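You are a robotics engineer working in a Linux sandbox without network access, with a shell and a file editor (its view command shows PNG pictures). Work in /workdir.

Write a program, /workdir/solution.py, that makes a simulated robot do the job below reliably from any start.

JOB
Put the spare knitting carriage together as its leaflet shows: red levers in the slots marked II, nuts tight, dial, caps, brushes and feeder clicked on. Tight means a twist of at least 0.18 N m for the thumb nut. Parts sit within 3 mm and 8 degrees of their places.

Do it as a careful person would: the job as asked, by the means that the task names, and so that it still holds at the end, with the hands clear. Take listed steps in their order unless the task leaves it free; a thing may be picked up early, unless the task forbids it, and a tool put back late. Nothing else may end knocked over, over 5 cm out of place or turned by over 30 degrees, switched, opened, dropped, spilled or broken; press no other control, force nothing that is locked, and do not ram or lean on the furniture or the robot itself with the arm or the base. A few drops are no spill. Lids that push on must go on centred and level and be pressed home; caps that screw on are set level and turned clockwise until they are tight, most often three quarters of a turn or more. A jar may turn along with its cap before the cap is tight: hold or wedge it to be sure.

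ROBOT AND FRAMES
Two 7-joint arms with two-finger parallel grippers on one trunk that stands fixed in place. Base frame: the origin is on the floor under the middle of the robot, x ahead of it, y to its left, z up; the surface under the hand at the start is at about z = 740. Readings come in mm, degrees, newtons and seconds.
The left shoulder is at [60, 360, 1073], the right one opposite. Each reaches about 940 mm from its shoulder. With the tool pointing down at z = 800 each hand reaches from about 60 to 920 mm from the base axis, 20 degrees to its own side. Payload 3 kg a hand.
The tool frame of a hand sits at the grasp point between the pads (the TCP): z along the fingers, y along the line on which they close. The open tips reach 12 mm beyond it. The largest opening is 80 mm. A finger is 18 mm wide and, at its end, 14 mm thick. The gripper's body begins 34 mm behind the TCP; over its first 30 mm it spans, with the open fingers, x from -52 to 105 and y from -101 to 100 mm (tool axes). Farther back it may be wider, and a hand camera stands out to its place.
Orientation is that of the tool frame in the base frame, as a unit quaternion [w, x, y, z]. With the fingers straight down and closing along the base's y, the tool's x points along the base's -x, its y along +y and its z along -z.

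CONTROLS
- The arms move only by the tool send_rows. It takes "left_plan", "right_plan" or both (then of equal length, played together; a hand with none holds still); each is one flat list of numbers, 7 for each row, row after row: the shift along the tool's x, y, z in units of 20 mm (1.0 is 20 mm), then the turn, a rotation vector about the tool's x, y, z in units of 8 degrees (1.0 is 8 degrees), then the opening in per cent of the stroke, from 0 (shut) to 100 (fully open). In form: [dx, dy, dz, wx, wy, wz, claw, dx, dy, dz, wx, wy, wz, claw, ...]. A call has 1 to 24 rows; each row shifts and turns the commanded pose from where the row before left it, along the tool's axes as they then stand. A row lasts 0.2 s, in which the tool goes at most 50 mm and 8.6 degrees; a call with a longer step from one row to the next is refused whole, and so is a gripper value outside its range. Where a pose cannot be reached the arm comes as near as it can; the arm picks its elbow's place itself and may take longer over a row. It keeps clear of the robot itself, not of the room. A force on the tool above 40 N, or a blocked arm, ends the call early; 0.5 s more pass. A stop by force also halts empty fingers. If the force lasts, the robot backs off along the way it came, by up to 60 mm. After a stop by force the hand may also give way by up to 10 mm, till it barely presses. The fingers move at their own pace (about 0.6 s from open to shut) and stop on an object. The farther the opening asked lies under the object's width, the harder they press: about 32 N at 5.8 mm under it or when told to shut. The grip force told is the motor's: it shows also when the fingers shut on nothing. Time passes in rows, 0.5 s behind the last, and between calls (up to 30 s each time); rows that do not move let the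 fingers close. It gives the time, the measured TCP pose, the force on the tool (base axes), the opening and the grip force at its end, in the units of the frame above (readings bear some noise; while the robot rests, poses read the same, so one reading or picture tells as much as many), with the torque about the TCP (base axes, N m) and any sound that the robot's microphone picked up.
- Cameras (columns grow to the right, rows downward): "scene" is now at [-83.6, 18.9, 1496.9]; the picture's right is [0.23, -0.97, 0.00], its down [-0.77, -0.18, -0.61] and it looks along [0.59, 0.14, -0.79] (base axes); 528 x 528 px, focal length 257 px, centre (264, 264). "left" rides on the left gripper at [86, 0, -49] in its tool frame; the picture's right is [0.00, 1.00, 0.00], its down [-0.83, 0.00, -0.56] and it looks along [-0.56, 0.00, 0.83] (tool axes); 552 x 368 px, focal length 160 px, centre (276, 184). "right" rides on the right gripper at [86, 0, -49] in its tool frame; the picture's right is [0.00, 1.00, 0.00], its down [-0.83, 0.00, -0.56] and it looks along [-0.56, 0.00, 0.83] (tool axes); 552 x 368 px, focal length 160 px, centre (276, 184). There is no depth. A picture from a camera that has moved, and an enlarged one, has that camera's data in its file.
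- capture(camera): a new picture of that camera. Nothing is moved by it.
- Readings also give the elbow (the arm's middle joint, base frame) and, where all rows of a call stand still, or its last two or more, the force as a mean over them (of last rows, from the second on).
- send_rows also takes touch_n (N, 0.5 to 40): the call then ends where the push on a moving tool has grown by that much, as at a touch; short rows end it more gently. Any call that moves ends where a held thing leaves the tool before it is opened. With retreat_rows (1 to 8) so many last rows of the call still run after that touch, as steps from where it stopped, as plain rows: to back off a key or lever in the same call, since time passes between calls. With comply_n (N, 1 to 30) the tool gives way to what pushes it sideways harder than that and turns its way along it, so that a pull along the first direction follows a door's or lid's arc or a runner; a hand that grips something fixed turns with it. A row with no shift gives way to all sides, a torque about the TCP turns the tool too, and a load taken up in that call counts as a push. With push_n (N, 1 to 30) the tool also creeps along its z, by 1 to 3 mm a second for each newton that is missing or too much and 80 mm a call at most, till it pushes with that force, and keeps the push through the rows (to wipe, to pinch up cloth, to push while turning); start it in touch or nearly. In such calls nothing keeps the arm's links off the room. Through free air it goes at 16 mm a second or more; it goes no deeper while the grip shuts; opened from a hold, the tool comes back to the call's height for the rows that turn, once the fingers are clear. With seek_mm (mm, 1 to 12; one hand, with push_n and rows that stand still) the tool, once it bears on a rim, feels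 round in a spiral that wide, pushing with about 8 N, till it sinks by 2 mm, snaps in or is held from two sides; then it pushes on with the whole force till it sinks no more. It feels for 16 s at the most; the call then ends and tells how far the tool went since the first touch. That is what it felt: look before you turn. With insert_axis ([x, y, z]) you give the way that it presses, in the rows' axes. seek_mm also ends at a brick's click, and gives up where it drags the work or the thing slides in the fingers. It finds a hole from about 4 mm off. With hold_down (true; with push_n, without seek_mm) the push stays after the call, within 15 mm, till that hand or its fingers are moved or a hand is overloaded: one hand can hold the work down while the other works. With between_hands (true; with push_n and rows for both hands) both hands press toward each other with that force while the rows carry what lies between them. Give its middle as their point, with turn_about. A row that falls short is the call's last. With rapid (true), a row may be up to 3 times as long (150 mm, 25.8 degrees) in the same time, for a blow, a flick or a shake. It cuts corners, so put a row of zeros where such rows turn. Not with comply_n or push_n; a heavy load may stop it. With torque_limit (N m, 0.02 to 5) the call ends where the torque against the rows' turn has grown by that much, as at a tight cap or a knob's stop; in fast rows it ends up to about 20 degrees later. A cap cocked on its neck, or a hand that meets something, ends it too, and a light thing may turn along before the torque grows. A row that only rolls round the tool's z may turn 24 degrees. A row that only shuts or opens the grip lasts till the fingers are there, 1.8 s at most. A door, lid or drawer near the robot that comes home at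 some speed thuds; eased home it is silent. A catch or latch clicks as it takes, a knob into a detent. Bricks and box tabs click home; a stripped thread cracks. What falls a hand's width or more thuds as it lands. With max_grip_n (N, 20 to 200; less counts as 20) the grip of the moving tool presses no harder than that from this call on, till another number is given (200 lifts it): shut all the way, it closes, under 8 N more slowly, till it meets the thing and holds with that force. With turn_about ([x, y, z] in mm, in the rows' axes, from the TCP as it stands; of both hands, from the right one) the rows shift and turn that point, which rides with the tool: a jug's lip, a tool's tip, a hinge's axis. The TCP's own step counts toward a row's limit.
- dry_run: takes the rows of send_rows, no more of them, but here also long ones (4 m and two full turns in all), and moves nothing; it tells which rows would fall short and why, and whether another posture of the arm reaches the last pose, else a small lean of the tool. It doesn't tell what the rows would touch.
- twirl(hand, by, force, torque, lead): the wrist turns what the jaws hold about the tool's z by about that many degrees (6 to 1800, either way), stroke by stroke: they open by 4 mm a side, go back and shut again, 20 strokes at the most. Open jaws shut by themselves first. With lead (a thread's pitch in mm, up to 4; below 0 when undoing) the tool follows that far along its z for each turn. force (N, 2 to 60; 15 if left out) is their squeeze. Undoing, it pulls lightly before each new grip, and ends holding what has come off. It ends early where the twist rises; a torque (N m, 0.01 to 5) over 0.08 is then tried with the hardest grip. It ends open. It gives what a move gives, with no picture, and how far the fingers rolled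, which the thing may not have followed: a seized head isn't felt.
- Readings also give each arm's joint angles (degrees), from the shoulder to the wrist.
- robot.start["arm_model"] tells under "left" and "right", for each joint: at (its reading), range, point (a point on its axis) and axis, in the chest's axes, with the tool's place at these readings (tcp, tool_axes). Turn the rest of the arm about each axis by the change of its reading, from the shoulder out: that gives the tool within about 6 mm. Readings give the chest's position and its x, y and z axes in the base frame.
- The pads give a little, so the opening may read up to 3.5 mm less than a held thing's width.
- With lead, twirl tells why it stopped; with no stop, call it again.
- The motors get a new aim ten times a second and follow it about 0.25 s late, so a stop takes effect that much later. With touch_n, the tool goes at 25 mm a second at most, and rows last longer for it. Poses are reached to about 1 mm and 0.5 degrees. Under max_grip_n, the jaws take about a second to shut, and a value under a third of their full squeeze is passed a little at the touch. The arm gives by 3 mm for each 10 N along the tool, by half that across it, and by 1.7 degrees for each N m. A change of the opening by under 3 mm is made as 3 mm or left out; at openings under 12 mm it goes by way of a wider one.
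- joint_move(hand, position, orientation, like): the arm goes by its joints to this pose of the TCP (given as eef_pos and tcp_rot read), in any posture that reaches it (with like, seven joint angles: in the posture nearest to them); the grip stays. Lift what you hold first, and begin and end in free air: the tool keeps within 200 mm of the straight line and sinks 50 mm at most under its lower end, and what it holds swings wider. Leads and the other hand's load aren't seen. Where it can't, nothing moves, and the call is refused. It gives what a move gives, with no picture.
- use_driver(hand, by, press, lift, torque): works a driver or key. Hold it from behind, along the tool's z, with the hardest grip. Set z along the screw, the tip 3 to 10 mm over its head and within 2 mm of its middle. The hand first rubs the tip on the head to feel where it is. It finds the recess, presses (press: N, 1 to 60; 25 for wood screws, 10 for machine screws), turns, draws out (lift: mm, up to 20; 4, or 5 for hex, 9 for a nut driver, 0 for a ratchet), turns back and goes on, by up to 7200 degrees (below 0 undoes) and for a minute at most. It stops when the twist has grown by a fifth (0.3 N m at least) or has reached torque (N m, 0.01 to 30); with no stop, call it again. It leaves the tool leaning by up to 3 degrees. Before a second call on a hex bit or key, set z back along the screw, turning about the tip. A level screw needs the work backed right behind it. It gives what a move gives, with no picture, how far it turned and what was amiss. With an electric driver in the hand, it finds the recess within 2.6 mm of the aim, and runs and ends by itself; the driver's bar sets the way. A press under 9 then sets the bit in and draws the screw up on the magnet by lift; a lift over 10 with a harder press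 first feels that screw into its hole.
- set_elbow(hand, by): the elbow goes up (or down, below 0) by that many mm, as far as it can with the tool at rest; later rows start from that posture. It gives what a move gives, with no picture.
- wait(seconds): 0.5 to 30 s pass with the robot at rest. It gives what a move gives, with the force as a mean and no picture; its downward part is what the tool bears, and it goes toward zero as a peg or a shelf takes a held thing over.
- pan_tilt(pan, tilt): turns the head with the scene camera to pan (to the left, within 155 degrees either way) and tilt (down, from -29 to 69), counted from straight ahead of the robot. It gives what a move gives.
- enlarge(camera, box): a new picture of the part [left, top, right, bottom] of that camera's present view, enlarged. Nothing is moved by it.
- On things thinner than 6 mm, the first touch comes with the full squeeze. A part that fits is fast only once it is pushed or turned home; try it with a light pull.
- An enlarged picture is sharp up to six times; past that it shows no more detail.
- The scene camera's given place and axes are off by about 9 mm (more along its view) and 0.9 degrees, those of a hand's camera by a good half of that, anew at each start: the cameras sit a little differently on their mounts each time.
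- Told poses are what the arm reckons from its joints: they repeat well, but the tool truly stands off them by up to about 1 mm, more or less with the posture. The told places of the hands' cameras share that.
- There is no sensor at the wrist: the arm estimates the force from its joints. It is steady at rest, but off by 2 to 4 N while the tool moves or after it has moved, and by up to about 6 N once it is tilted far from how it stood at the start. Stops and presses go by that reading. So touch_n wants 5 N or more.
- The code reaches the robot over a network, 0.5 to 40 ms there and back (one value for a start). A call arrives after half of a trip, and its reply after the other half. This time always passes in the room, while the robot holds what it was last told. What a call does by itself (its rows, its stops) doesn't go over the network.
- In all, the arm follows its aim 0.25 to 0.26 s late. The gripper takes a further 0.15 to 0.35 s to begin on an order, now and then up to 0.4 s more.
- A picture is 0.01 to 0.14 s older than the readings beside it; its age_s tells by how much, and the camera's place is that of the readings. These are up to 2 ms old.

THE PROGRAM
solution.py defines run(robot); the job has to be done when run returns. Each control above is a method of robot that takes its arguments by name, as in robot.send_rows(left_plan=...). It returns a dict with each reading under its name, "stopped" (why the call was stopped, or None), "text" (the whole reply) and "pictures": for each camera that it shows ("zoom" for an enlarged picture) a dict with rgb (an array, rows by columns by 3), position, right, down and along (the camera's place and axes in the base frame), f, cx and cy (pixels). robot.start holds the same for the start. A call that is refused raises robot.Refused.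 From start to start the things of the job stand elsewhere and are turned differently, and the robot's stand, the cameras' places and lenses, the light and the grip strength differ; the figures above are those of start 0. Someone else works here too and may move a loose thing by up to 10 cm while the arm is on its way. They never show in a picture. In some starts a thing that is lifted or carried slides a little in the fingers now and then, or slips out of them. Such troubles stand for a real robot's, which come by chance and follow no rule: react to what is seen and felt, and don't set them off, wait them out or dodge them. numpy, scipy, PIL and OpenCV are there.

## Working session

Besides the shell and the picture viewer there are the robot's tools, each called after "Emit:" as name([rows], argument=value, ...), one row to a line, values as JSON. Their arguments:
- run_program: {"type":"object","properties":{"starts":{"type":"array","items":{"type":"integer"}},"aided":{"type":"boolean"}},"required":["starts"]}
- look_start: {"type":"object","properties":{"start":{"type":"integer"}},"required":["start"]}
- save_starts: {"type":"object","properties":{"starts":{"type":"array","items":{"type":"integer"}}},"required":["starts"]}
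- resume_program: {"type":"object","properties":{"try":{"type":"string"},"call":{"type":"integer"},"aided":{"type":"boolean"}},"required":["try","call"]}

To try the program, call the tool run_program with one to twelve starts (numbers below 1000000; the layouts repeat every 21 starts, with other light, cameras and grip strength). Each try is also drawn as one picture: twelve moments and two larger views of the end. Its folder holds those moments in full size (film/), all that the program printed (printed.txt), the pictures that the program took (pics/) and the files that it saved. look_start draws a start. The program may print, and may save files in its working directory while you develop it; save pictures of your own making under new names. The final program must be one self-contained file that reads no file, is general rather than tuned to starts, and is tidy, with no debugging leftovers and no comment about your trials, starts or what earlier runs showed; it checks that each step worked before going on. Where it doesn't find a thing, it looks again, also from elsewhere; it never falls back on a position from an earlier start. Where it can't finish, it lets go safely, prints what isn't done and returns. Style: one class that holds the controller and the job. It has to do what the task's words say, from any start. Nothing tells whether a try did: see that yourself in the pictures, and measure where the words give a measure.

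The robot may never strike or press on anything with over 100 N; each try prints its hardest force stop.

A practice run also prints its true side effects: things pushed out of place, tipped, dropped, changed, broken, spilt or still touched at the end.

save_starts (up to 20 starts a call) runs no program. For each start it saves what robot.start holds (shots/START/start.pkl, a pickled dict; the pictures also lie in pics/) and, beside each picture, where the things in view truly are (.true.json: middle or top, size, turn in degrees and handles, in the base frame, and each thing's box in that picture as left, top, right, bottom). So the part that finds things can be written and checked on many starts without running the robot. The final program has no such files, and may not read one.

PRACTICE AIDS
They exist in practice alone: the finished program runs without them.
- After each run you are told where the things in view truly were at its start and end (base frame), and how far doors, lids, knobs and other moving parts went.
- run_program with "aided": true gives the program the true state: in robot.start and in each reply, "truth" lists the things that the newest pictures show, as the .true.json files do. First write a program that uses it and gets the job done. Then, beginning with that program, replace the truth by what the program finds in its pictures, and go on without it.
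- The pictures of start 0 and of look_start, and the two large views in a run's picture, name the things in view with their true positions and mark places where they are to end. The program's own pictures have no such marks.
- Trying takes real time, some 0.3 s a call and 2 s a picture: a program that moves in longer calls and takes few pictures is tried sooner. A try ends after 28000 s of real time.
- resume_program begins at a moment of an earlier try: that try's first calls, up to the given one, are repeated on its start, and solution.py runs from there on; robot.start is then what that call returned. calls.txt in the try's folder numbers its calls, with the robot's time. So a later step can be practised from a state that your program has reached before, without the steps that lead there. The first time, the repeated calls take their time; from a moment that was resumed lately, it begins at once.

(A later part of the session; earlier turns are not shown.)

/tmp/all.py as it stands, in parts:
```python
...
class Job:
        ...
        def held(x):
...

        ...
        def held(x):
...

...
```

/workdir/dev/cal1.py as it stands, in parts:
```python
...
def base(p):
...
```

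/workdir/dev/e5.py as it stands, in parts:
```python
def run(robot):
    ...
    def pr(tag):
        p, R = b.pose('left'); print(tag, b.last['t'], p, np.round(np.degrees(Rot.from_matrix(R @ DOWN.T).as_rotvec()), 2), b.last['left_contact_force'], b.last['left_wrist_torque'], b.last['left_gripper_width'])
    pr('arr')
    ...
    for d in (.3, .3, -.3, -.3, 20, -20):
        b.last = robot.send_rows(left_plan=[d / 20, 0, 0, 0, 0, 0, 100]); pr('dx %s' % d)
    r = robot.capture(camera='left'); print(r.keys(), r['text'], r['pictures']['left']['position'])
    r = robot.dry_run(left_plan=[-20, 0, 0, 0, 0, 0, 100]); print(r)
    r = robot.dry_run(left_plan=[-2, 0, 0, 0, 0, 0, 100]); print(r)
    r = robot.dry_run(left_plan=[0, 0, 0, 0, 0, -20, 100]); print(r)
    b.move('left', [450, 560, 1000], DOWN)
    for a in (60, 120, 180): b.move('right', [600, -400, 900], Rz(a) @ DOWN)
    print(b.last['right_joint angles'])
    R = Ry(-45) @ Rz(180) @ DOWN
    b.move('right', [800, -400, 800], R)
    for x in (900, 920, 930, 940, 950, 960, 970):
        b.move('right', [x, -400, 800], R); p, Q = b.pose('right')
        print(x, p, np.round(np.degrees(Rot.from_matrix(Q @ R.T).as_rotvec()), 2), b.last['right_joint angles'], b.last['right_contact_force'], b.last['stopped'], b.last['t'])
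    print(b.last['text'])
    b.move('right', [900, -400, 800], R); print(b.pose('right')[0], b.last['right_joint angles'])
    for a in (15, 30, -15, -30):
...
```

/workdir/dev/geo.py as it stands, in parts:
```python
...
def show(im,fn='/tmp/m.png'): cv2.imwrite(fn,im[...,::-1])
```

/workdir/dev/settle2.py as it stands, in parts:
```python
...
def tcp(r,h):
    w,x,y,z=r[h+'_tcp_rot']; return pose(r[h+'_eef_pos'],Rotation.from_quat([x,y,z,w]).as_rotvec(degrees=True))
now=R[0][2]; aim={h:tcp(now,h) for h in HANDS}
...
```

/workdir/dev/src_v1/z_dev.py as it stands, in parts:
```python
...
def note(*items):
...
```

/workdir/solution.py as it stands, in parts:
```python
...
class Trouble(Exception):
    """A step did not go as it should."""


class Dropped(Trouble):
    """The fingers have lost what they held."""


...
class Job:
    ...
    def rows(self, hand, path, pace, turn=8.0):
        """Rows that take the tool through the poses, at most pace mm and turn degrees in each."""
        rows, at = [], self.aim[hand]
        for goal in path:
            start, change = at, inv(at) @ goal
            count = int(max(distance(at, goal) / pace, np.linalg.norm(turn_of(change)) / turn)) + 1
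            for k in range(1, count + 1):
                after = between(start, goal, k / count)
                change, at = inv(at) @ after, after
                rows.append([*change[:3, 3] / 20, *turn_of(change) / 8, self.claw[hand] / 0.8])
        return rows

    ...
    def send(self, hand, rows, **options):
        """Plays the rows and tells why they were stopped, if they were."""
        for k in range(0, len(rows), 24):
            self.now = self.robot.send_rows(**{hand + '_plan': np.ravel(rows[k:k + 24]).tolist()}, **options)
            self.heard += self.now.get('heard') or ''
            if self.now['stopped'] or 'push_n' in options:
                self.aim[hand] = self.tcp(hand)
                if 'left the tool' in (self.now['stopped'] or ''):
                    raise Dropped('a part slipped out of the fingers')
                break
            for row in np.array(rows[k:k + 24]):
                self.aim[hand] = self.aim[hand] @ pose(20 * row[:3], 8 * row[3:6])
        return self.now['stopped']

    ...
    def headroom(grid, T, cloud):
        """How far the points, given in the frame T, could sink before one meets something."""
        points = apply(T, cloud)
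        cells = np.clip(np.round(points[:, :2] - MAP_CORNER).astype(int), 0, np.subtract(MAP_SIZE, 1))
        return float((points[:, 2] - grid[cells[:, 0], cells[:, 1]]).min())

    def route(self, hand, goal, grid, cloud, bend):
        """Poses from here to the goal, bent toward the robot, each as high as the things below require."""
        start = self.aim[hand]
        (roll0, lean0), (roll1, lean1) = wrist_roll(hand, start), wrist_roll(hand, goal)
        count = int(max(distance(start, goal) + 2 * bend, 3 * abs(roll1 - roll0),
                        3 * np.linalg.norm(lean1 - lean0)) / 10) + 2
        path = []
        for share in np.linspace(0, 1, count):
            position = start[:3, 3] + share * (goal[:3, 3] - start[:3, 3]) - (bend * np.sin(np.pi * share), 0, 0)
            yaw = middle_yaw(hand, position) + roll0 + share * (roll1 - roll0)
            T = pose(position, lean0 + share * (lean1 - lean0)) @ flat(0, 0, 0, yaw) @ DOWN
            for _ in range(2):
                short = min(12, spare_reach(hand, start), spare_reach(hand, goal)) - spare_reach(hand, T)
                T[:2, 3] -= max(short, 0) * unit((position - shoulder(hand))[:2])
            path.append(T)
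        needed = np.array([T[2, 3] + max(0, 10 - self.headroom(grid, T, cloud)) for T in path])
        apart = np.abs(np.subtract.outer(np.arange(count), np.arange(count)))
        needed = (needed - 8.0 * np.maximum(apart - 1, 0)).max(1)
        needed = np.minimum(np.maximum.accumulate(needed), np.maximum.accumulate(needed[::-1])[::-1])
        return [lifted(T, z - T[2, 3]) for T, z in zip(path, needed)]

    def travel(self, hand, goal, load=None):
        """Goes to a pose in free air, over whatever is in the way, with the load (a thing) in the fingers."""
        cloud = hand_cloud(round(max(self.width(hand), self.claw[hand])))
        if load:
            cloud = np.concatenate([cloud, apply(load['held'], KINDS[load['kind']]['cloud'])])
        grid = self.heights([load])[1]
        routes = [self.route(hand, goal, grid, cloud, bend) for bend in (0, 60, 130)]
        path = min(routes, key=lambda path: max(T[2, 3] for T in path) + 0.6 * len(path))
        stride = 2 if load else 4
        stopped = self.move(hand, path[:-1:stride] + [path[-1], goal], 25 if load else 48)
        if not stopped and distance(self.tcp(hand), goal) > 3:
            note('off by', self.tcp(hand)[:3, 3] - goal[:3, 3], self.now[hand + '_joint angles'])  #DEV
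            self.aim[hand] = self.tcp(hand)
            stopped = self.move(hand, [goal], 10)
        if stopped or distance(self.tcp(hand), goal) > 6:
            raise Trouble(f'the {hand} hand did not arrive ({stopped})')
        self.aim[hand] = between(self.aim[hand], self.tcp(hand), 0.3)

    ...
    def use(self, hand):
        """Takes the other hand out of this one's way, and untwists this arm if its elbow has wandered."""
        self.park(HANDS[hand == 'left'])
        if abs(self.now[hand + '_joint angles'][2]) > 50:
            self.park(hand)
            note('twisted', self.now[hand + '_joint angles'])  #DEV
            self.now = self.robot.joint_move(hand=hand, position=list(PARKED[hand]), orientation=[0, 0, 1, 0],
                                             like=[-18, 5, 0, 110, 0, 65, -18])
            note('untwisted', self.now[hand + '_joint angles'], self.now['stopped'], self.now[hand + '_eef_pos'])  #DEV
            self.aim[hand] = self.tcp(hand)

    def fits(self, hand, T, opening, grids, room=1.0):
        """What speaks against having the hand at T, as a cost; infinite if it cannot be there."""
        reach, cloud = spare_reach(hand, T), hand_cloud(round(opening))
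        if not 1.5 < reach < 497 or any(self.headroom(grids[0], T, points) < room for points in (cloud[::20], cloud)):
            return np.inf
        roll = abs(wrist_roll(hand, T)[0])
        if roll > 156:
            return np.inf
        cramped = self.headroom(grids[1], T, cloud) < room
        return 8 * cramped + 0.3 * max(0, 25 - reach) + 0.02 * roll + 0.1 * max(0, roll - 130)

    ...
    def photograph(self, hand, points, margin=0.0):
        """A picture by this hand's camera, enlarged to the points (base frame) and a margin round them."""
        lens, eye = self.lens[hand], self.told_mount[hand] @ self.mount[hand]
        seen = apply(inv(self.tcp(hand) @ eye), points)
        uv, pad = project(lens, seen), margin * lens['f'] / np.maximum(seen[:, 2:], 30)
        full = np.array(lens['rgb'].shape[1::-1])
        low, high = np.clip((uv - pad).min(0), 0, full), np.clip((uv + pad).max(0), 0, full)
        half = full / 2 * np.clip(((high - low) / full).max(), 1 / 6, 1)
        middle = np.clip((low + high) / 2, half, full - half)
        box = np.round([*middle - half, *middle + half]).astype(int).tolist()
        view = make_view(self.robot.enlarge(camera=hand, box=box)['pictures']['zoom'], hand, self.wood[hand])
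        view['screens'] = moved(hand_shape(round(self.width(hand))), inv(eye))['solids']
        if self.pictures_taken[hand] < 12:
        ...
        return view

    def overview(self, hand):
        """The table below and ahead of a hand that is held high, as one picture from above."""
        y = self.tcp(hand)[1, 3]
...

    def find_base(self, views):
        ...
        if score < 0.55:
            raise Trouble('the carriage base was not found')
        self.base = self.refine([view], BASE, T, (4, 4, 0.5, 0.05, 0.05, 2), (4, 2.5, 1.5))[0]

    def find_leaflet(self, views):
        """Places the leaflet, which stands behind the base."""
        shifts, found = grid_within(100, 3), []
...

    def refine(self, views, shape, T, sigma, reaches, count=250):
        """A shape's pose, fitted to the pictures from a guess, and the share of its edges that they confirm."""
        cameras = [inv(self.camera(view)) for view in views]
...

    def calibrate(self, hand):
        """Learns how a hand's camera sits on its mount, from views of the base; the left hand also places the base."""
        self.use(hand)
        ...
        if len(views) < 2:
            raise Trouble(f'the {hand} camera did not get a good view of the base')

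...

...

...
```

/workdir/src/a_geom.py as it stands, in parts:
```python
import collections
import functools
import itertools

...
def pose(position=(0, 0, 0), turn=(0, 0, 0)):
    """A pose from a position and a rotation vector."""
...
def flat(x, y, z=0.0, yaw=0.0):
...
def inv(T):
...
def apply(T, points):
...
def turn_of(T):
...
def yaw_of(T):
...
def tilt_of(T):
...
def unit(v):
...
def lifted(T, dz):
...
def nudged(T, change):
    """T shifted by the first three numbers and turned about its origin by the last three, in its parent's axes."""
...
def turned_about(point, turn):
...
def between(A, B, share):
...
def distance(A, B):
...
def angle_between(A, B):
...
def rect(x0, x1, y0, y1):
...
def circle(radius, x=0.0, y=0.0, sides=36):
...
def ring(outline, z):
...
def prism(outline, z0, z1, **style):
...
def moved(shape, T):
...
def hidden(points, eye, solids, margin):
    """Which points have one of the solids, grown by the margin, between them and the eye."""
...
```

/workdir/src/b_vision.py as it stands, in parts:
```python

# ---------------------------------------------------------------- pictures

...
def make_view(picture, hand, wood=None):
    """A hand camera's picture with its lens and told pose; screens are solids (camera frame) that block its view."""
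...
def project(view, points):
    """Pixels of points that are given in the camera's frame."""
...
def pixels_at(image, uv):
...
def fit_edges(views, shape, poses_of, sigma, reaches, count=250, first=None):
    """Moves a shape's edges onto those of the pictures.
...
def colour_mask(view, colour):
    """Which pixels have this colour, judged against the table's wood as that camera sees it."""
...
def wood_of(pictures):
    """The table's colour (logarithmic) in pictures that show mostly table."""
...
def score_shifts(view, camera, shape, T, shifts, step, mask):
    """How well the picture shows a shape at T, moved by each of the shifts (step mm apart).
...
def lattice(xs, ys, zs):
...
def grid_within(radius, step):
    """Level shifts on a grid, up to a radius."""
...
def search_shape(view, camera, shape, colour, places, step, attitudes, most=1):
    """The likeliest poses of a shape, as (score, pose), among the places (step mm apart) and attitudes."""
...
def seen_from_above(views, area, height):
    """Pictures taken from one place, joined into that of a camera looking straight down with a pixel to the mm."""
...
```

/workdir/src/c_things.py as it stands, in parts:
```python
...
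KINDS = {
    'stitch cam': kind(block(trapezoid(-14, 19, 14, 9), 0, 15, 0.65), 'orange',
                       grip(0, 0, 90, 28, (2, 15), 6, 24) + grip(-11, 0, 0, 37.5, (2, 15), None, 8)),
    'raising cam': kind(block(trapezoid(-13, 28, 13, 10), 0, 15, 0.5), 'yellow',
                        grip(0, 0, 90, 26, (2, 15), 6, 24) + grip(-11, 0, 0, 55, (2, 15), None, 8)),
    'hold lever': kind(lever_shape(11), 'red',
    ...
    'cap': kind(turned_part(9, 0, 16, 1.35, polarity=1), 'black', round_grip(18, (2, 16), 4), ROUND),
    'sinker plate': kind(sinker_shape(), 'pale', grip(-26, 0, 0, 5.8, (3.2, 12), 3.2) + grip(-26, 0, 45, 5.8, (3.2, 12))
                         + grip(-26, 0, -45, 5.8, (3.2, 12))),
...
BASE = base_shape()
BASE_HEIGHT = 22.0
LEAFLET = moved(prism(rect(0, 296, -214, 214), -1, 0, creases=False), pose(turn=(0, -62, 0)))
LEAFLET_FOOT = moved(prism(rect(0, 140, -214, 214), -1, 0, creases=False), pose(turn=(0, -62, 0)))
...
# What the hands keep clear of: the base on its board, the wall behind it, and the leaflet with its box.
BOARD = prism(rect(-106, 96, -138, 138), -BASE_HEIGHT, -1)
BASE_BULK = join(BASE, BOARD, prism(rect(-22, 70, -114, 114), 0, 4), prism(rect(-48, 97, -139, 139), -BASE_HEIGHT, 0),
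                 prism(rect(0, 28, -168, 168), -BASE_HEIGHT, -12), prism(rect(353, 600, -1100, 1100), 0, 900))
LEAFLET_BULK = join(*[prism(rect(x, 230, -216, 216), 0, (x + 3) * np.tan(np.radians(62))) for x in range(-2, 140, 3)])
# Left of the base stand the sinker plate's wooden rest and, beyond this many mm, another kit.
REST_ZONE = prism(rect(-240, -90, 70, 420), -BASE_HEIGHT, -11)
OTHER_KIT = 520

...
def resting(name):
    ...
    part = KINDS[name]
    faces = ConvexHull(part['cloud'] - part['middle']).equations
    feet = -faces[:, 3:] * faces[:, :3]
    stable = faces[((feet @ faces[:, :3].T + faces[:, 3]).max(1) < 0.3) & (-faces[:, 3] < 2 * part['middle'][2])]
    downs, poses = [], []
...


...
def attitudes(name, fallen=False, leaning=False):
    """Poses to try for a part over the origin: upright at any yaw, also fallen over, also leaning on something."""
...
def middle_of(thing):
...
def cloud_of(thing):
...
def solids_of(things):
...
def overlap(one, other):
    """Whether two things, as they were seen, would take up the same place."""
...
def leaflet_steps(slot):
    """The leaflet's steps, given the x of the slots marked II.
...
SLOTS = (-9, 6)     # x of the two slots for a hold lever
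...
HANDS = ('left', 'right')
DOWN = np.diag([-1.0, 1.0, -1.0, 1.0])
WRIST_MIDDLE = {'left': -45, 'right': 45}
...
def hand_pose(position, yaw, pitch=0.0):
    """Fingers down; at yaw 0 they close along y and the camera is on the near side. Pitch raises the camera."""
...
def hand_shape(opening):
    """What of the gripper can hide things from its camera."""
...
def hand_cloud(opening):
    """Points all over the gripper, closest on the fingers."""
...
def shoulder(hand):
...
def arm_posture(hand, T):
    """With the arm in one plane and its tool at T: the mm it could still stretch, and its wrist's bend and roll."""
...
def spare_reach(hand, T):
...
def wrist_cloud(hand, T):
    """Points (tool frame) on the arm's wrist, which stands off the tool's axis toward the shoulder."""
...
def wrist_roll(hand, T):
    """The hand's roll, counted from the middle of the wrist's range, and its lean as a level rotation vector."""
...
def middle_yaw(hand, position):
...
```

```bash
cd /workdir && sed -i "s/faces = ConvexHull(part\['cloud'\] - part\['middle'\]).equations/faces = ConvexHull(part['shape']['a'] - part['middle']).equations/; s/.max(1) < 0.3) & (-faces/.max(1) < 0.03) \& (-faces/" src/c_things.py && cat > src/d_job.py <<'E'


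# ---------------------------------------------------------------- the controller and the job

MAP_CORNER, MAP_SIZE = np.array([0.0, -900.0]), (1300, 1900)
PARKED = {'left': (590, 560, 1100), 'right': (590, -520, 1100)}
# Pairs of places from which the left and the right hand look over the table.
OVERVIEWS = [((390, 400, 1170), (390, -230, 1170)), ((540, 520, 1130), (540, -400, 1130)),
             ((430, 250, 1130), (480, -110, 1130))]
# The hand's pitch as it takes a fallen part and as it sets it down.
TURNINGS = [pair[::order] for pair in ((-28, 48), (-22, 44), (-12, 48), (-28, 30)) for order in (1, -1)]


class Trouble(Exception):
    """A step did not go as it should."""


class Unreachable(Trouble):
    """The arm has no way to a pose, and has not set out."""


class Dropped(Exception):
    """The fingers have lost what they held."""


def cost_of(plan):
    return plan['cost'] if plan else np.inf


def without(things, thing):
    return [other for other in things if other is not thing]


class Job:
    def __init__(self, robot):
        self.robot = robot
        self.now = robot.start
        self.claw = {hand: 80.0 for hand in HANDS}
        self.aim = {hand: self.tcp(hand) for hand in HANDS}
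        self.lens = {hand: make_view(robot.start['pictures'][hand], hand) for hand in HANDS}
        self.told_mount = {hand: inv(self.tcp(hand)) @ self.lens[hand]['told'] for hand in HANDS}
        self.mount = {hand: np.eye(4) for hand in HANDS}      # how each camera truly sits, against its told pose
        self.pictures_taken = {hand: 1 for hand in HANDS}
        self.wood = {hand: None for hand in HANDS}
        self.table = 740.0
        self.base = self.leaflet = None
        self.steps = leaflet_steps(SLOTS[0])
        self.loose, self.fitted = [], []
        self.carrying = None        # the plan whose thing is in the fingers
        self.shunned = []           # hands and poses that have led to trouble
        self.heard = ''

    # ------------------------------------------------------------ moving

    def tcp(self, hand):
        w, x, y, z = self.now[hand + '_tcp_rot']
        return pose(self.now[hand + '_eef_pos'], Rotation.from_quat([x, y, z, w]).as_rotvec(degrees=True))

    def width(self, hand):
        return self.now[hand + '_gripper_width']

    def rows(self, hand, path, pace, turn=8.0):
        """Rows that take the tool through the poses, at most pace mm and turn degrees in each."""
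        rows, at = [], self.aim[hand]
        for goal in path:
            start, count = at, int(max(distance(at, goal) / pace, angle_between(at, goal) / turn)) + 1
            for k in range(1, count + 1):
                after = between(start, goal, k / count)
                change, at = inv(at) @ after, after
                rows.append([*change[:3, 3] / 20, *turn_of(change) / 8, self.claw[hand] / 0.8])
        return rows

    def still(self, hand, count):
        return [[0, 0, 0, 0, 0, 0, self.claw[hand] / 0.8]] * count

    def send(self, hand, rows, **options):
        """Plays the rows and tells why they were stopped, if they were."""
        for k in range(0, len(rows), 24):
            self.now = self.robot.send_rows(**{hand + '_plan': np.ravel(rows[k:k + 24]).tolist()}, **options)
            self.heard += self.now.get('heard') or ''
            for row in np.array(rows[k:k + 24]):
                self.aim[hand] = self.aim[hand] @ pose(20 * row[:3], 8 * row[3:6])
            stopped = self.now['stopped']
            if not stopped and not options and distance(self.aim[hand], self.tcp(hand)) > 8:
                stopped = 'the arm fell short'
            if stopped or 'push_n' in options:
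                self.aim[hand] = self.tcp(hand)
            if self.carrying and self.carrying['hand'] == hand:
                if 'left the tool' in (stopped or '') or self.width(hand) < 2:
                    raise Dropped(f"the {self.carrying['thing']['kind']} slipped out of the fingers")
            if stopped:
                return stopped
        return None

    def move(self, hand, path, pace=40.0, **options):
        return self.send(hand, self.rows(hand, path, pace) + self.still(hand, 1), **options)

    def rise(self, hand, by):
        """Takes the hand straight up, slowly at first."""
        self.move(hand, [lifted(self.aim[hand], 8)], 4)
        self.move(hand, [lifted(self.aim[hand], by - 8)], 20)

    def set_claw(self, hand, opening):
        self.claw[hand] = float(np.clip(opening, 0, 80))
        self.send(hand, self.still(hand, 3))

    def heights(self, things):
        """Height maps of the table with these things on it: with a small and with a generous margin round them."""
        solids = solids_of(things) + moved(BASE_BULK, self.base)['solids'] + moved(LEAFLET_BULK, self.leaflet)['solids']
        grid = np.full(MAP_SIZE, self.table, np.float32)
        for corners in sorted((solid['corners'] for solid in solids), key=lambda c: c[:, 2].max()):
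            outline = cv2.convexHull(np.round((corners[:, :2] - MAP_CORNER)[:, ::-1]).astype(np.int32))
            cv2.fillConvexPoly(grid, outline, float(corners[:, 2].max()))
        return [cv2.dilate(grid, cv2.getStructuringElement(cv2.MORPH_ELLIPSE, (size, size))) for size in (3, 15)]

    def surroundings(self, thing=None):
        return self.heights(without(self.loose + self.fitted, thing))

    @staticmethod
    def height_at(grid, points):
        return grid[tuple(np.clip(np.round(points[:, :2] - MAP_CORNER).astype(int), 0, np.subtract(MAP_SIZE, 1)).T)]

    def headroom(self, grid, T, cloud):
        """How far the points, given in the frame T, could sink before one meets something."""
        points = apply(T, cloud)
        return float((points[:, 2] - self.height_at(grid, points)).min())

    def fits(self, hand, T, opening, grids, room=1.0):
        """What speaks against having the hand at T, as a cost; infinite if it cannot be there."""
        (reach, bend, roll), cloud = arm_posture(hand, T), hand_cloud(round(opening))
        if T[2, 2] > -0.5 or not 1.5 < reach < 497 or bend < -20:
            return np.inf
        if any(self.headroom(grids[0], T, points) < room for points in (cloud[::20], cloud)):
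            return np.inf
        roll = max(abs(wrist_roll(hand, T)[0]), abs(roll) - min(0.3 * reach, 20))
        if roll > 156 or self.headroom(grids[1], T, wrist_cloud(hand, T)) < 5:
            return np.inf
        cramped = self.headroom(grids[1], T, cloud) < room
        tried = sum(max(0, 30 - angle_between(T, other)) for who, other in self.shunned
                    if who == hand and distance(T, other) < 40)
        return 8 * cramped + tried + 0.3 * max(0, 25 - reach) + 0.02 * roll + 0.1 * max(0, roll - 130, -bend)

    def route(self, hand, goal, grids, cloud, bend):
        """Poses from here to the goal, bent toward the robot, each as high as the things below require."""
        start = self.aim[hand]
        (roll0, lean0), (roll1, lean1) = wrist_roll(hand, start), wrist_roll(hand, goal)
        count = int(max(distance(start, goal) + 2 * bend, 3 * abs(roll1 - roll0),
                        3 * np.linalg.norm(lean1 - lean0)) / 10) + 2
        path, needed = [], []
        for share in np.linspace(0, 1, count):
            position = start[:3, 3] + share * (goal[:3, 3] - start[:3, 3]) - (bend * np.sin(np.pi * share), 0, 0)
            yaw = middle_yaw(hand, position) + roll0 + share * (roll1 - roll0)
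            T = pose(position, lean0 + share * (lean1 - lean0)) @ flat(0, 0, 0, yaw) @ DOWN
            for _ in range(2):
                short = min(15, spare_reach(hand, start), spare_reach(hand, goal)) - spare_reach(hand, T)
                T[:2, 3] -= max(short, 0) * unit((position - shoulder(hand))[:2])
            points = np.concatenate([cloud, wrist_cloud(hand, T)])
            room = self.headroom(grids[1], T, points)
            if room < -150:
                room = self.headroom(grids[0], T, points)
            path.append(T)
            needed.append(T[2, 3] + max(0, 10 - room))
        apart = np.abs(np.subtract.outer(np.arange(count), np.arange(count)))
        needed = (np.array(needed) - 8.0 * np.maximum(apart - 1, 0)).max(1)
        needed = np.minimum(np.maximum.accumulate(needed), np.maximum.accumulate(needed[::-1])[::-1])
        return [lifted(T, z - T[2, 3]) for T, z in zip(path, needed)] + [goal]

    def in_reach(self, hand, path):
        rows = self.rows(hand, path[:-1:len(path) // 22 + 1] + path[-1:], 4000, 360)
        reply = self.robot.dry_run(**{hand + '_plan': np.ravel(rows).tolist()})
        if 'fall short' in reply['text']:  #DEV
            note('dry', reply['text'][:200])  #DEV
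        return 'fall short' not in reply['text']

    def travel(self, hand, goal):
        """Goes to a pose in free air, over whatever is in the way."""
        load = self.carrying['thing'] if self.carrying and self.carrying['hand'] == hand else None
        cloud = hand_cloud(round(max(self.width(hand), self.claw[hand])))
        grids = self.surroundings(load)
        if load:
            cloud = np.concatenate([cloud, apply(load['held'], KINDS[load['kind']]['cloud'])])
        (x0, y0), _, (x1, y1), _ = apply(self.base, REST_ZONE)[:, :2].astype(int) - MAP_CORNER.astype(int)
        grids[1][x0:x1, y0:y1] = np.maximum(grids[1][x0:x1, y0:y1], self.table + REST_HEIGHT)
        routes = [self.route(hand, goal, grids, cloud, bend) for bend in (0, 60, 130, 220)]
        tops = [max(T[2, 3] for T in path) for path in routes]
        order = sorted(range(len(routes)), key=lambda k: tops[k] + 0.6 * len(routes[k]))
        path = next((routes[k] for k in order if tops[k] < self.table + 480 and self.in_reach(hand, routes[k])), None)
        if not path:
            raise Unreachable(f'the {hand} hand has no way to {goal[:3, 3].round()}')
        inject(self, hand, path, load)  #DEV
        stopped = self.move(hand, path[:-2:2 if load else 4] + path[-2:], 25 if load else 48)
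        if not stopped and distance(self.tcp(hand), goal) > 3:
            note('off by', self.tcp(hand)[:3, 3] - goal[:3, 3], self.now[hand + '_joint angles'])  #DEV
            self.aim[hand] = self.tcp(hand)
            stopped = self.move(hand, [goal], 10)
        if stopped or distance(self.tcp(hand), goal) > 6:
            note('joints', self.tcp(hand)[:3, 3], goal[:3, 3], self.now[hand + '_joint angles'])  #DEV
            raise Trouble(f'the {hand} hand did not arrive ({stopped})')
        self.aim[hand] = between(self.aim[hand], self.tcp(hand), 0.3)

    def park(self, hand):
        if distance(self.tcp(hand), hand_pose(PARKED[hand], 0)) > 30:
            self.travel(hand, hand_pose(PARKED[hand], 0))

    def use(self, hand):
        """Takes the other hand out of this one's way, and untwists this arm if its elbow has wandered."""
        self.park(HANDS[hand == 'left'])
        if abs(self.now[hand + '_joint angles'][2]) > 50:
            self.park(hand)
            note('twisted', self.now[hand + '_joint angles'])  #DEV
            with contextlib.suppress(self.robot.Refused):
                self.now = self.robot.joint_move(hand=hand, position=list(PARKED[hand]), orientation=[0, 0, 1, 0],
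                                                 like=[-18, 5, 0, 110, 0, 65, -18])
                self.aim[hand] = self.tcp(hand)

    # ------------------------------------------------------------ looking

    def camera(self, view):
        return view['told'] @ self.mount[view['hand']] @ view['turn']

    def photograph(self, hand, points, margin=0.0, screens=()):
        """A picture by this hand's camera, enlarged to the points (base frame) and a margin round them.

        The gripper hides part of the view, and so may the things that are given as screens.
        """
        lens, eye = self.lens[hand], self.told_mount[hand] @ self.mount[hand]
        to_camera = inv(self.tcp(hand) @ eye)
        seen = apply(to_camera, points)
        uv, pad = project(lens, seen), margin * lens['f'] / np.maximum(seen[:, 2:], 30)
        full = np.array(lens['rgb'].shape[1::-1])
        low, high = np.clip((uv - pad).min(0), 0, full), np.clip((uv + pad).max(0), 0, full)
        half = full / 2 * np.clip(((high - low) / full).max(), 1 / 6, 1)
        middle = np.clip((low + high) / 2, half, full - half)
        box = np.round([*middle - half, *middle + half]).astype(int).tolist()
        view = make_view(self.robot.enlarge(camera=hand, box=box)['pictures']['zoom'], hand, self.wood[hand])
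        view['screens'] = (moved(hand_shape(round(self.width(hand))), inv(eye))['solids']
                           + solids_of([dict(thing, pose=to_camera @ thing['pose']) for thing in screens]))
        if self.pictures_taken[hand] < 12:
            self.pictures_taken[hand] += 1
            self.told_mount[hand] = between(self.told_mount[hand], inv(self.tcp(hand)) @ view['told'],
                                            1 / self.pictures_taken[hand])
        view['tcp'] = view['told'] @ inv(self.told_mount[hand])
        self.aim[hand] = between(self.aim[hand], view['tcp'], 0.5)
        return view

    def score(self, views, name, T, shifts=np.zeros((1, 3)), step=2):
        """How well the pictures show such a part at T, moved by each of the shifts."""
        part = KINDS[name]
        return sum(score_shifts(view, self.camera(view), part['shape'], T, shifts, step,
                                colour_mask(view, part['colour'])) for view in views) / len(views)

    def best_of(self, views, name, poses, shifts, step):
        """The poses, each at the best of the shifts, as (score, pose) and best first."""
        table = [self.score(views, name, T, shifts, step) for T in poses]
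        return sorted(((scores.max(), pose(shifts[scores.argmax()]) @ T) for scores, T in zip(table, poses)),
                      key=lambda option: -option[0])

    def refine(self, views, shape, T, sigma, reaches, count=250):
        """A shape's pose, fitted to the pictures from a guess, and the share of its edges that they confirm."""
        cameras = [inv(self.camera(view)) for view in views]
        change, shares = fit_edges(views, shape, lambda x: [C @ nudged(T, x) for C in cameras], sigma, reaches, count)
        return nudged(T, change), float(np.mean(shares))

    # ------------------------------------------------------------ the first look round

    def overview(self, hand):
        """The table below and ahead of a hand that is held high, as one picture from above."""
        x, y = self.tcp(hand)[:2, 3]
        views = [self.photograph(hand, ring(rect(*xs, *ys), self.table))
                 for xs in ((x - 130, x + 210), (x + 160, 1000)) for ys in ((y - 360, y + 30), (y - 30, y + 360))]
        if self.wood[hand] is None:
            self.wood[hand] = views[0]['wood'] = wood_of([view['rgb'] for view in views])
        return seen_from_above(views, ((round(x) - 150, 1060), (round(y) - 420, round(y) + 420)), self.table)

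    def find_base(self):
        """Places the carriage base roughly, and gives the overviews in which it was found."""
        places = grid_within(330, 4) + (650, 150, self.table + BASE_HEIGHT)
        for viewpoints in OVERVIEWS:
            for hand, viewpoint in zip(HANDS, viewpoints):
                self.move(hand, [hand_pose(viewpoint, 0, -7)], 48)
            views = [self.overview(hand) for hand in HANDS]
            found = [(score, T, view) for view in views for score, T in search_shape(
                view, self.camera(view), BASE, None, places, 4, [flat(0, 0, 0, yaw) for yaw in range(-12, 13, 3)])]
            score, T, view = max(found, key=lambda f: f[0], default=(0, None, None))
            if score > 0.55:
                self.base = self.refine([view], BASE, T, (4, 4, 0.5, 0.05, 0.05, 2), (4, 2.5, 1.5))[0]
                return views
        raise Trouble('the carriage base was not found')

    def find_leaflet(self, views):
        """Places the leaflet, which stands behind the base."""
        shifts, found = grid_within(100, 3), []
        for yaw in range(-10, 11):
            T = self.base @ flat(170, 0, -BASE_HEIGHT, yaw)
            scores = sum(score_shifts(view, self.camera(view), LEAFLET_FOOT, T, shifts, 8, colour_mask(view, 'pale'))
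                         for view in views)
            found.append((scores.max(), pose(shifts[scores.argmax()]) @ T))
        T = max(found, key=lambda f: f[0])[1]
        self.leaflet = self.refine(views, LEAFLET_FOOT, T, (4, 4, 0.1, 0.02, 0.02, 1), (5, 3, 2))[0]

    def views_of_base(self, hand):
        """Yields pictures of the base from several sides, each with the base's pose in the camera's frame."""
        self.use(hand)
        grids, corners = self.surroundings(), apply(self.base, ring(rect(-94, 84, -126, 126), 0))
        facing, side = middle_yaw(hand, self.base[:3, 3]) - WRIST_MIDDLE[hand], np.sign(WRIST_MIDDLE[hand])
        for yaw, pitch in ((-60, 10), (0, -15), (0, 15), (70, 0), (130, 15), (30, 0), (-30, -10), (100, 25)):
            attitude = hand_pose((0, 0, 0), facing + side * yaw, pitch)
            eye = attitude @ self.told_mount[hand]
            T = pose(self.base[:3, 3] - 210 * unit(eye[:3, 2] + (0, 0, -0.7)) - eye[:3, 3]) @ attitude
            T[:2, 3] -= max(0, 25 - spare_reach(hand, T)) * 1.1 * unit((T[:3, 3] - shoulder(hand))[:2])
            if self.fits(hand, T, 80, grids, 15) == np.inf or T[2, 3] < self.table + 110:
                continue
            with contextlib.suppress(Unreachable):
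                self.travel(hand, T)
                view = self.photograph(hand, corners, 10)
                for _, T in search_shape(view, self.camera(view), BASE, None, grid_within(36, 2) + self.base[:3, 3], 2,
                                         [flat(0, 0, 0, yaw_of(self.base) + turn) for turn in (-1.5, 0, 1.5)]):
                    T, share = self.refine([view], BASE, T, (4, 4, 5, 1, 1, 1.5), (3, 2, 1.2, 0.8), 500)
                    if share > 0.6:
                        yield view, inv(self.camera(view)) @ T

    def calibrate(self, hand):
        """Learns how a hand's camera sits on its mount, from views of the base; the left hand also places the base."""
        sightings = list(itertools.islice(self.views_of_base(hand), 5))
        if len(sightings) < 2:
            raise Trouble(f'the {hand} camera did not get a good view of the base')
        views, poses = zip(*sightings)
        level = flat(*self.base[:2, 3], self.table + BASE_HEIGHT, yaw_of(self.base))

        def poses_of(x):
            return [inv(view['told'] @ pose(x[:3], x[3:6])) @ nudged(level, x[6:]) for view in views]

        placed = (15, 15, 0.5, 0.05, 0.05, 2) if hand == 'left' else (0.8, 0.8, 0.5, 0.05, 0.05, 0.2)
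        x, _ = fit_edges(views, BASE, poses_of, (6, 6, 6, 1, 1, 1, *placed), (1, 1, 0.8, 0.6), 500, poses)
        self.mount[hand] = pose(x[:3], x[3:6])
        if hand == 'left':
            self.base = nudged(level, x[6:])
            self.table = self.base[2, 3] - BASE_HEIGHT
        return views

    def slot_marked_two(self, views):
        """Which slot is marked II: the one with more red at its outer end."""
        def red(slot):
            x, y = np.meshgrid(slot + np.arange(-6, 6.1, 0.4), np.r_[-122:-114, 115:123])
            points, total = apply(self.base, np.stack([x, y, 0 * x], -1)), 0
            for view in views:
                log = np.log(pixels_at(view['rgb'], project(view, apply(inv(self.camera(view)), points))) + 8)
                tint = log[..., 0] - log[..., 1]
                total += (tint - tint.min(1, keepdims=True)).mean()
            note('red', slot, total / len(views))  #DEV
            return total

        return max(SLOTS, key=red)

    def on_the_table(self, view, places):
        """Those of the places that are this kit's, and that neither the leaflet nor the base hides from the camera."""
        bulk = moved(LEAFLET, self.leaflet)['solids'] + moved(BOARD, self.base)['solids']
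        return places[~hidden(places + (0, 0, 15), self.camera(view)[:3, 3], bulk, 1)
                      & (places[:, 0] < self.base[0, 3] + WALL) & (places[:, 1] < self.base[1, 3] + OTHER_KIT)]

    def candidates(self, view, name, most, fallen=False):
        """Where an overview seems to show such a part, as (score, thing) and best first."""
        part, found = KINDS[name], []
        step = 3 if part['size'] < 100 else 5
        places = self.on_the_table(view, grid_within(560, step) + (620, view['told'][1, 3], self.table))
        for _, T in search_shape(view, self.camera(view), part['shape'], part['colour'], places, step,
                                 attitudes(name, fallen), most):
            lean = 3.0 if name == 'sinker plate' else 0.1
            T = self.refine([view], part['shape'], T, (4, 4, 0.5 + lean, lean, lean, 8), (step + 1, 2, 1.2), 120)[0]
            found.append((self.score([view], name, T)[0], dict(kind=name, pose=T)))
        return sorted(found, key=lambda f: -f[0])

    def take_stock(self, views):
        """Lists the loose parts that the overviews show."""
        wanted = collections.Counter(step['kind'] for step in self.steps)
        found = [f for view in views for name in wanted for f in self.candidates(view, name, wanted[name] + 1)]
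        for score, thing in sorted(found, key=lambda f: -f[0]):
            if wanted[thing['kind']] and score > 0.35 and not any(overlap(thing, other) for other in self.loose):
                wanted[thing['kind']] -= 1
                self.loose.append(thing)
        for name in wanted.elements():
            self.find(name)

    def survey(self):
        views = self.find_base()
        self.find_leaflet(views)
        self.steps = leaflet_steps(self.slot_marked_two(self.calibrate('left')))
        self.calibrate('right')
        self.find_leaflet(views)
        self.take_stock(views)

    # ------------------------------------------------------------ looking for a part that is astray

    def look_over(self, point, turn):
        """Takes the nearer hand to where its camera has a point on the table in view, and gives that hand."""
        hand = min(HANDS, key=lambda hand: np.linalg.norm(point - shoulder(hand)))
        facing = middle_yaw(hand, point) - WRIST_MIDDLE[hand] + turn
        T, grids = hand_pose((*point[:2], self.table + 180), facing) @ pose((5, 0, 0)), self.surroundings()
        for _ in range(40):
            if spare_reach(hand, T) > 15 and self.fits(hand, T, 80, grids, 15) < 8:
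                break
            T[:2, 3] += (10 if spare_reach(hand, T) > 400 else -10) * unit((T[:3, 3] - shoulder(hand))[:2])
        self.use(hand)
        self.claw[hand] = 80
        self.travel(hand, T)
        return hand

    def leads(self, hand, thing):
        """A few places round the one known last where a wide picture may show the thing."""
        name, part, centre = thing['kind'], KINDS[thing['kind']], middle_of(thing)
        view = self.photograph(hand, ring(circle(135 + part['size'] / 2, *centre[:2], 12), self.table))
        ground = cv2.morphologyEx(self.heights([t for t in without(self.fitted, thing) if t['kind'] == 'cover'])[0],
                                  cv2.MORPH_OPEN, np.ones((21, 21)))
        places = grid_within(135, 4) + centre
        places[:, 2] = self.height_at(ground, places)
        places = self.on_the_table(view, places[places[:, 2] < self.table + 65])
        found = [dict(kind=name, pose=T, views=[]) for _, T in search_shape(
            view, self.camera(view), part['shape'], part['colour'], places, 4, attitudes(name, True), 8)]
        known = [other for other in without(self.loose + self.fitted, thing) if KINDS[other['kind']]['size'] < 100]
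        return [lead for lead in found if all(np.linalg.norm((middle_of(lead) - middle_of(other))[:2]) > 9
                                              for other in known if other['kind'] == name or other.get('step'))][:4]

    def work_out(self, lead, thorough):
        """Finds how the part lies at a lead's place, from the close pictures of it, and notes how well that fits."""
        name, views, part = lead['kind'], lead['views'], KINDS[lead['kind']]
        line = np.arange(-2, 3)
        poses = [pose(middle_of(lead) - apply(T, part['middle'])) @ T for T in attitudes(name, True, thorough)]
        starts, lead['score'] = [], 0
        for _, T in self.best_of(views, name, poses, lattice(*[4 * line] * 2, 5 * line * (len(views) > 1)), 5):
            if len(starts) < 1 + 3 * thorough and all(angle_between(T, other) > 30 for other in starts):
                starts.append(T)
        for T in starts + [lead['pose']]:
            for angle, step in ((16, 3), (16, 3), (8, 2), (8, 2), (4, 1)):
                turns = angle * min(1, 70 / part['size']) * np.concatenate([np.zeros((1, 3)), np.eye(3), -np.eye(3)])
                poses = [turned_about(apply(T, part['middle']), turn) @ T for turn in turns]
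                T = self.best_of(views, name, poses, lattice(*[step * line] * 3), step)[0][1]
            T, share = self.refine(views, part['shape'], T, (3, 3, 3, 8, 8, 8), (2.5, 1.5, 1, 0.7))
            score = (share + self.score(views, name, T)[0]) / 2 + 0.06 * (tilt_of(T) < 45)
            if thorough:  #DEV
                note('  start', score, 'share', share, 'tilt', tilt_of(T), apply(T, part['middle']))  #DEV
            if score > lead['score']:
                lead['score'], lead['pose'] = score, T

    def locate(self, thing, turns):
        """Looks from several sides for a thing near where it was, however it lies. True if it was found."""
        leads = None
        for turn in turns:
            with contextlib.suppress(Unreachable):
                hand = self.look_over(middle_of(leads[0] if leads else thing), turn)
                leads = leads or self.leads(hand, thing)
                for lead in leads:
                    lead['views'].append(self.photograph(hand, cloud_of(lead), 18))
                    self.work_out(lead, False)
                leads.sort(key=lambda lead: -lead['score'])
                note('leads', thing['kind'], [(lead['score'], tilt_of(lead['pose']), *middle_of(lead)) for lead in leads])  #DEV
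                leads = [lead for lead in leads[:2] if lead['score'] > leads[0]['score'] - 0.15]
        for lead in leads or ():
            if lead['score'] < 0.8 or tilt_of(lead['pose']) > 6:
                self.work_out(lead, True)
        best = max(leads or (), key=lambda lead: lead['score'], default=None)
        if not best or best['score'] < 0.52 or len(best['views']) < 2:
            return False
        T = thing['pose'] = best['pose']
        if tilt_of(T) < 4 and T[2, 3] < self.table + 2:
            thing['pose'] = flat(*T[:2, 3], self.table, yaw_of(T))
        self.refine(best['views'], KINDS[thing['kind']]['shape'], thing['pose'], [0.01] * 6, (0.7,))  #DEV
        note('LOCATED', thing['kind'], best['score'], 'tilt', tilt_of(T), 'yaw', yaw_of(T), middle_of(thing))  #DEV
        self.loose = [other for other in self.loose
                      if other is thing or np.linalg.norm(middle_of(other) - middle_of(thing)) > 6]
        return True

    def search(self, thing):
        """Finds a loose thing that is not where it was, or else strikes it from the list."""
        if self.locate(thing, (0, 80, -80)) or self.locate(thing, (-110, -35, 45)):
            return True
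        note('LOST', thing['kind'], middle_of(thing))  #DEV
        self.loose = without(self.loose, thing)
        return False

    def find(self, name):
        """Looks over the whole table, from one place after another, for a part that is not on the list."""
        for hand, viewpoint in (pair for viewpoints in OVERVIEWS[::-1] for pair in zip(HANDS, viewpoints)):
            self.use(hand)
            self.travel(hand, hand_pose(viewpoint, 0, -7))
            new = [thing for score, thing in self.candidates(self.overview(hand), name, 6, True) if score > 0.4
                   and not any(overlap(thing, other) for other in self.loose + self.fitted)]
            for thing in new[:2]:
                if self.locate(thing, (0, 80, -80)):
                    self.loose.append(thing)
                    return
        raise Trouble(f'a {name} was not found')
E
python3 - <<'E'
def sub(fn, old, new):
    s=open(fn).read(); assert old in s, old; open(fn,'w').write(s.replace(old,new))
sub('src/a_geom.py','import collections\n','import collections\nimport contextlib\n')
c='src/c_things.py'
sub(c,"prism(rect(353, 600, -1100, 1100), 0, 900))","prism(rect(WALL, 600, -1100, 1100), 0, 900))")
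sub(c,"BOARD = prism(","WALL = 353\nBOARD = prism(")
sub(c,"REST_ZONE = prism(rect(-240, -90, 70, 420), -BASE_HEIGHT, -11)\n","REST_ZONE, REST_HEIGHT = ring(rect(-240, -90, 70, 420), 0), 12\n")
E
python3 - <<'E'
import json,glob
for n in range(20):
  for f in glob.glob(f'/workdir/shots/{n}/pics/*.true.json'):
    t=[t for t in json.load(open(f))['things'] if t['name']=='sinker plate']
    if t: print(n,t[0]['centre'],end='; '); break
E
```

```text
0 [366.0, 454.0, 749.0]; 1 [410.0, 385.0, 747.0]; 2 [425.0, 323.0, 753.0]; 3 [404.0, 445.0, 757.0]; 4 [368.0, 350.0, 749.0]; 5 [345.0, 272.0, 747.0]; 6 [423.0, 369.0, 747.0]; 7 [394.0, 459.0, 758.0]; 8 [386.0, 339.0, 755.0]; 9 [347.0, 428.0, 747.0]; 10 [474.0, 217.0, 747.0]; 11 [459.0, 383.0, 747.0]; 12 [405.0, 384.0, 758.0]; 13 [427.0, 359.0, 747.0]; 14 [462.0, 386.0, 756.0]; 15 [471.0, 336.0, 747.0]; 16 [395.0, 533.0, 754.0]; 17 [386.0, 429.0, 749.0]; 18 [413.0, 360.0, 747.0]; 19 [460.0, 244.0, 747.0]; 
```

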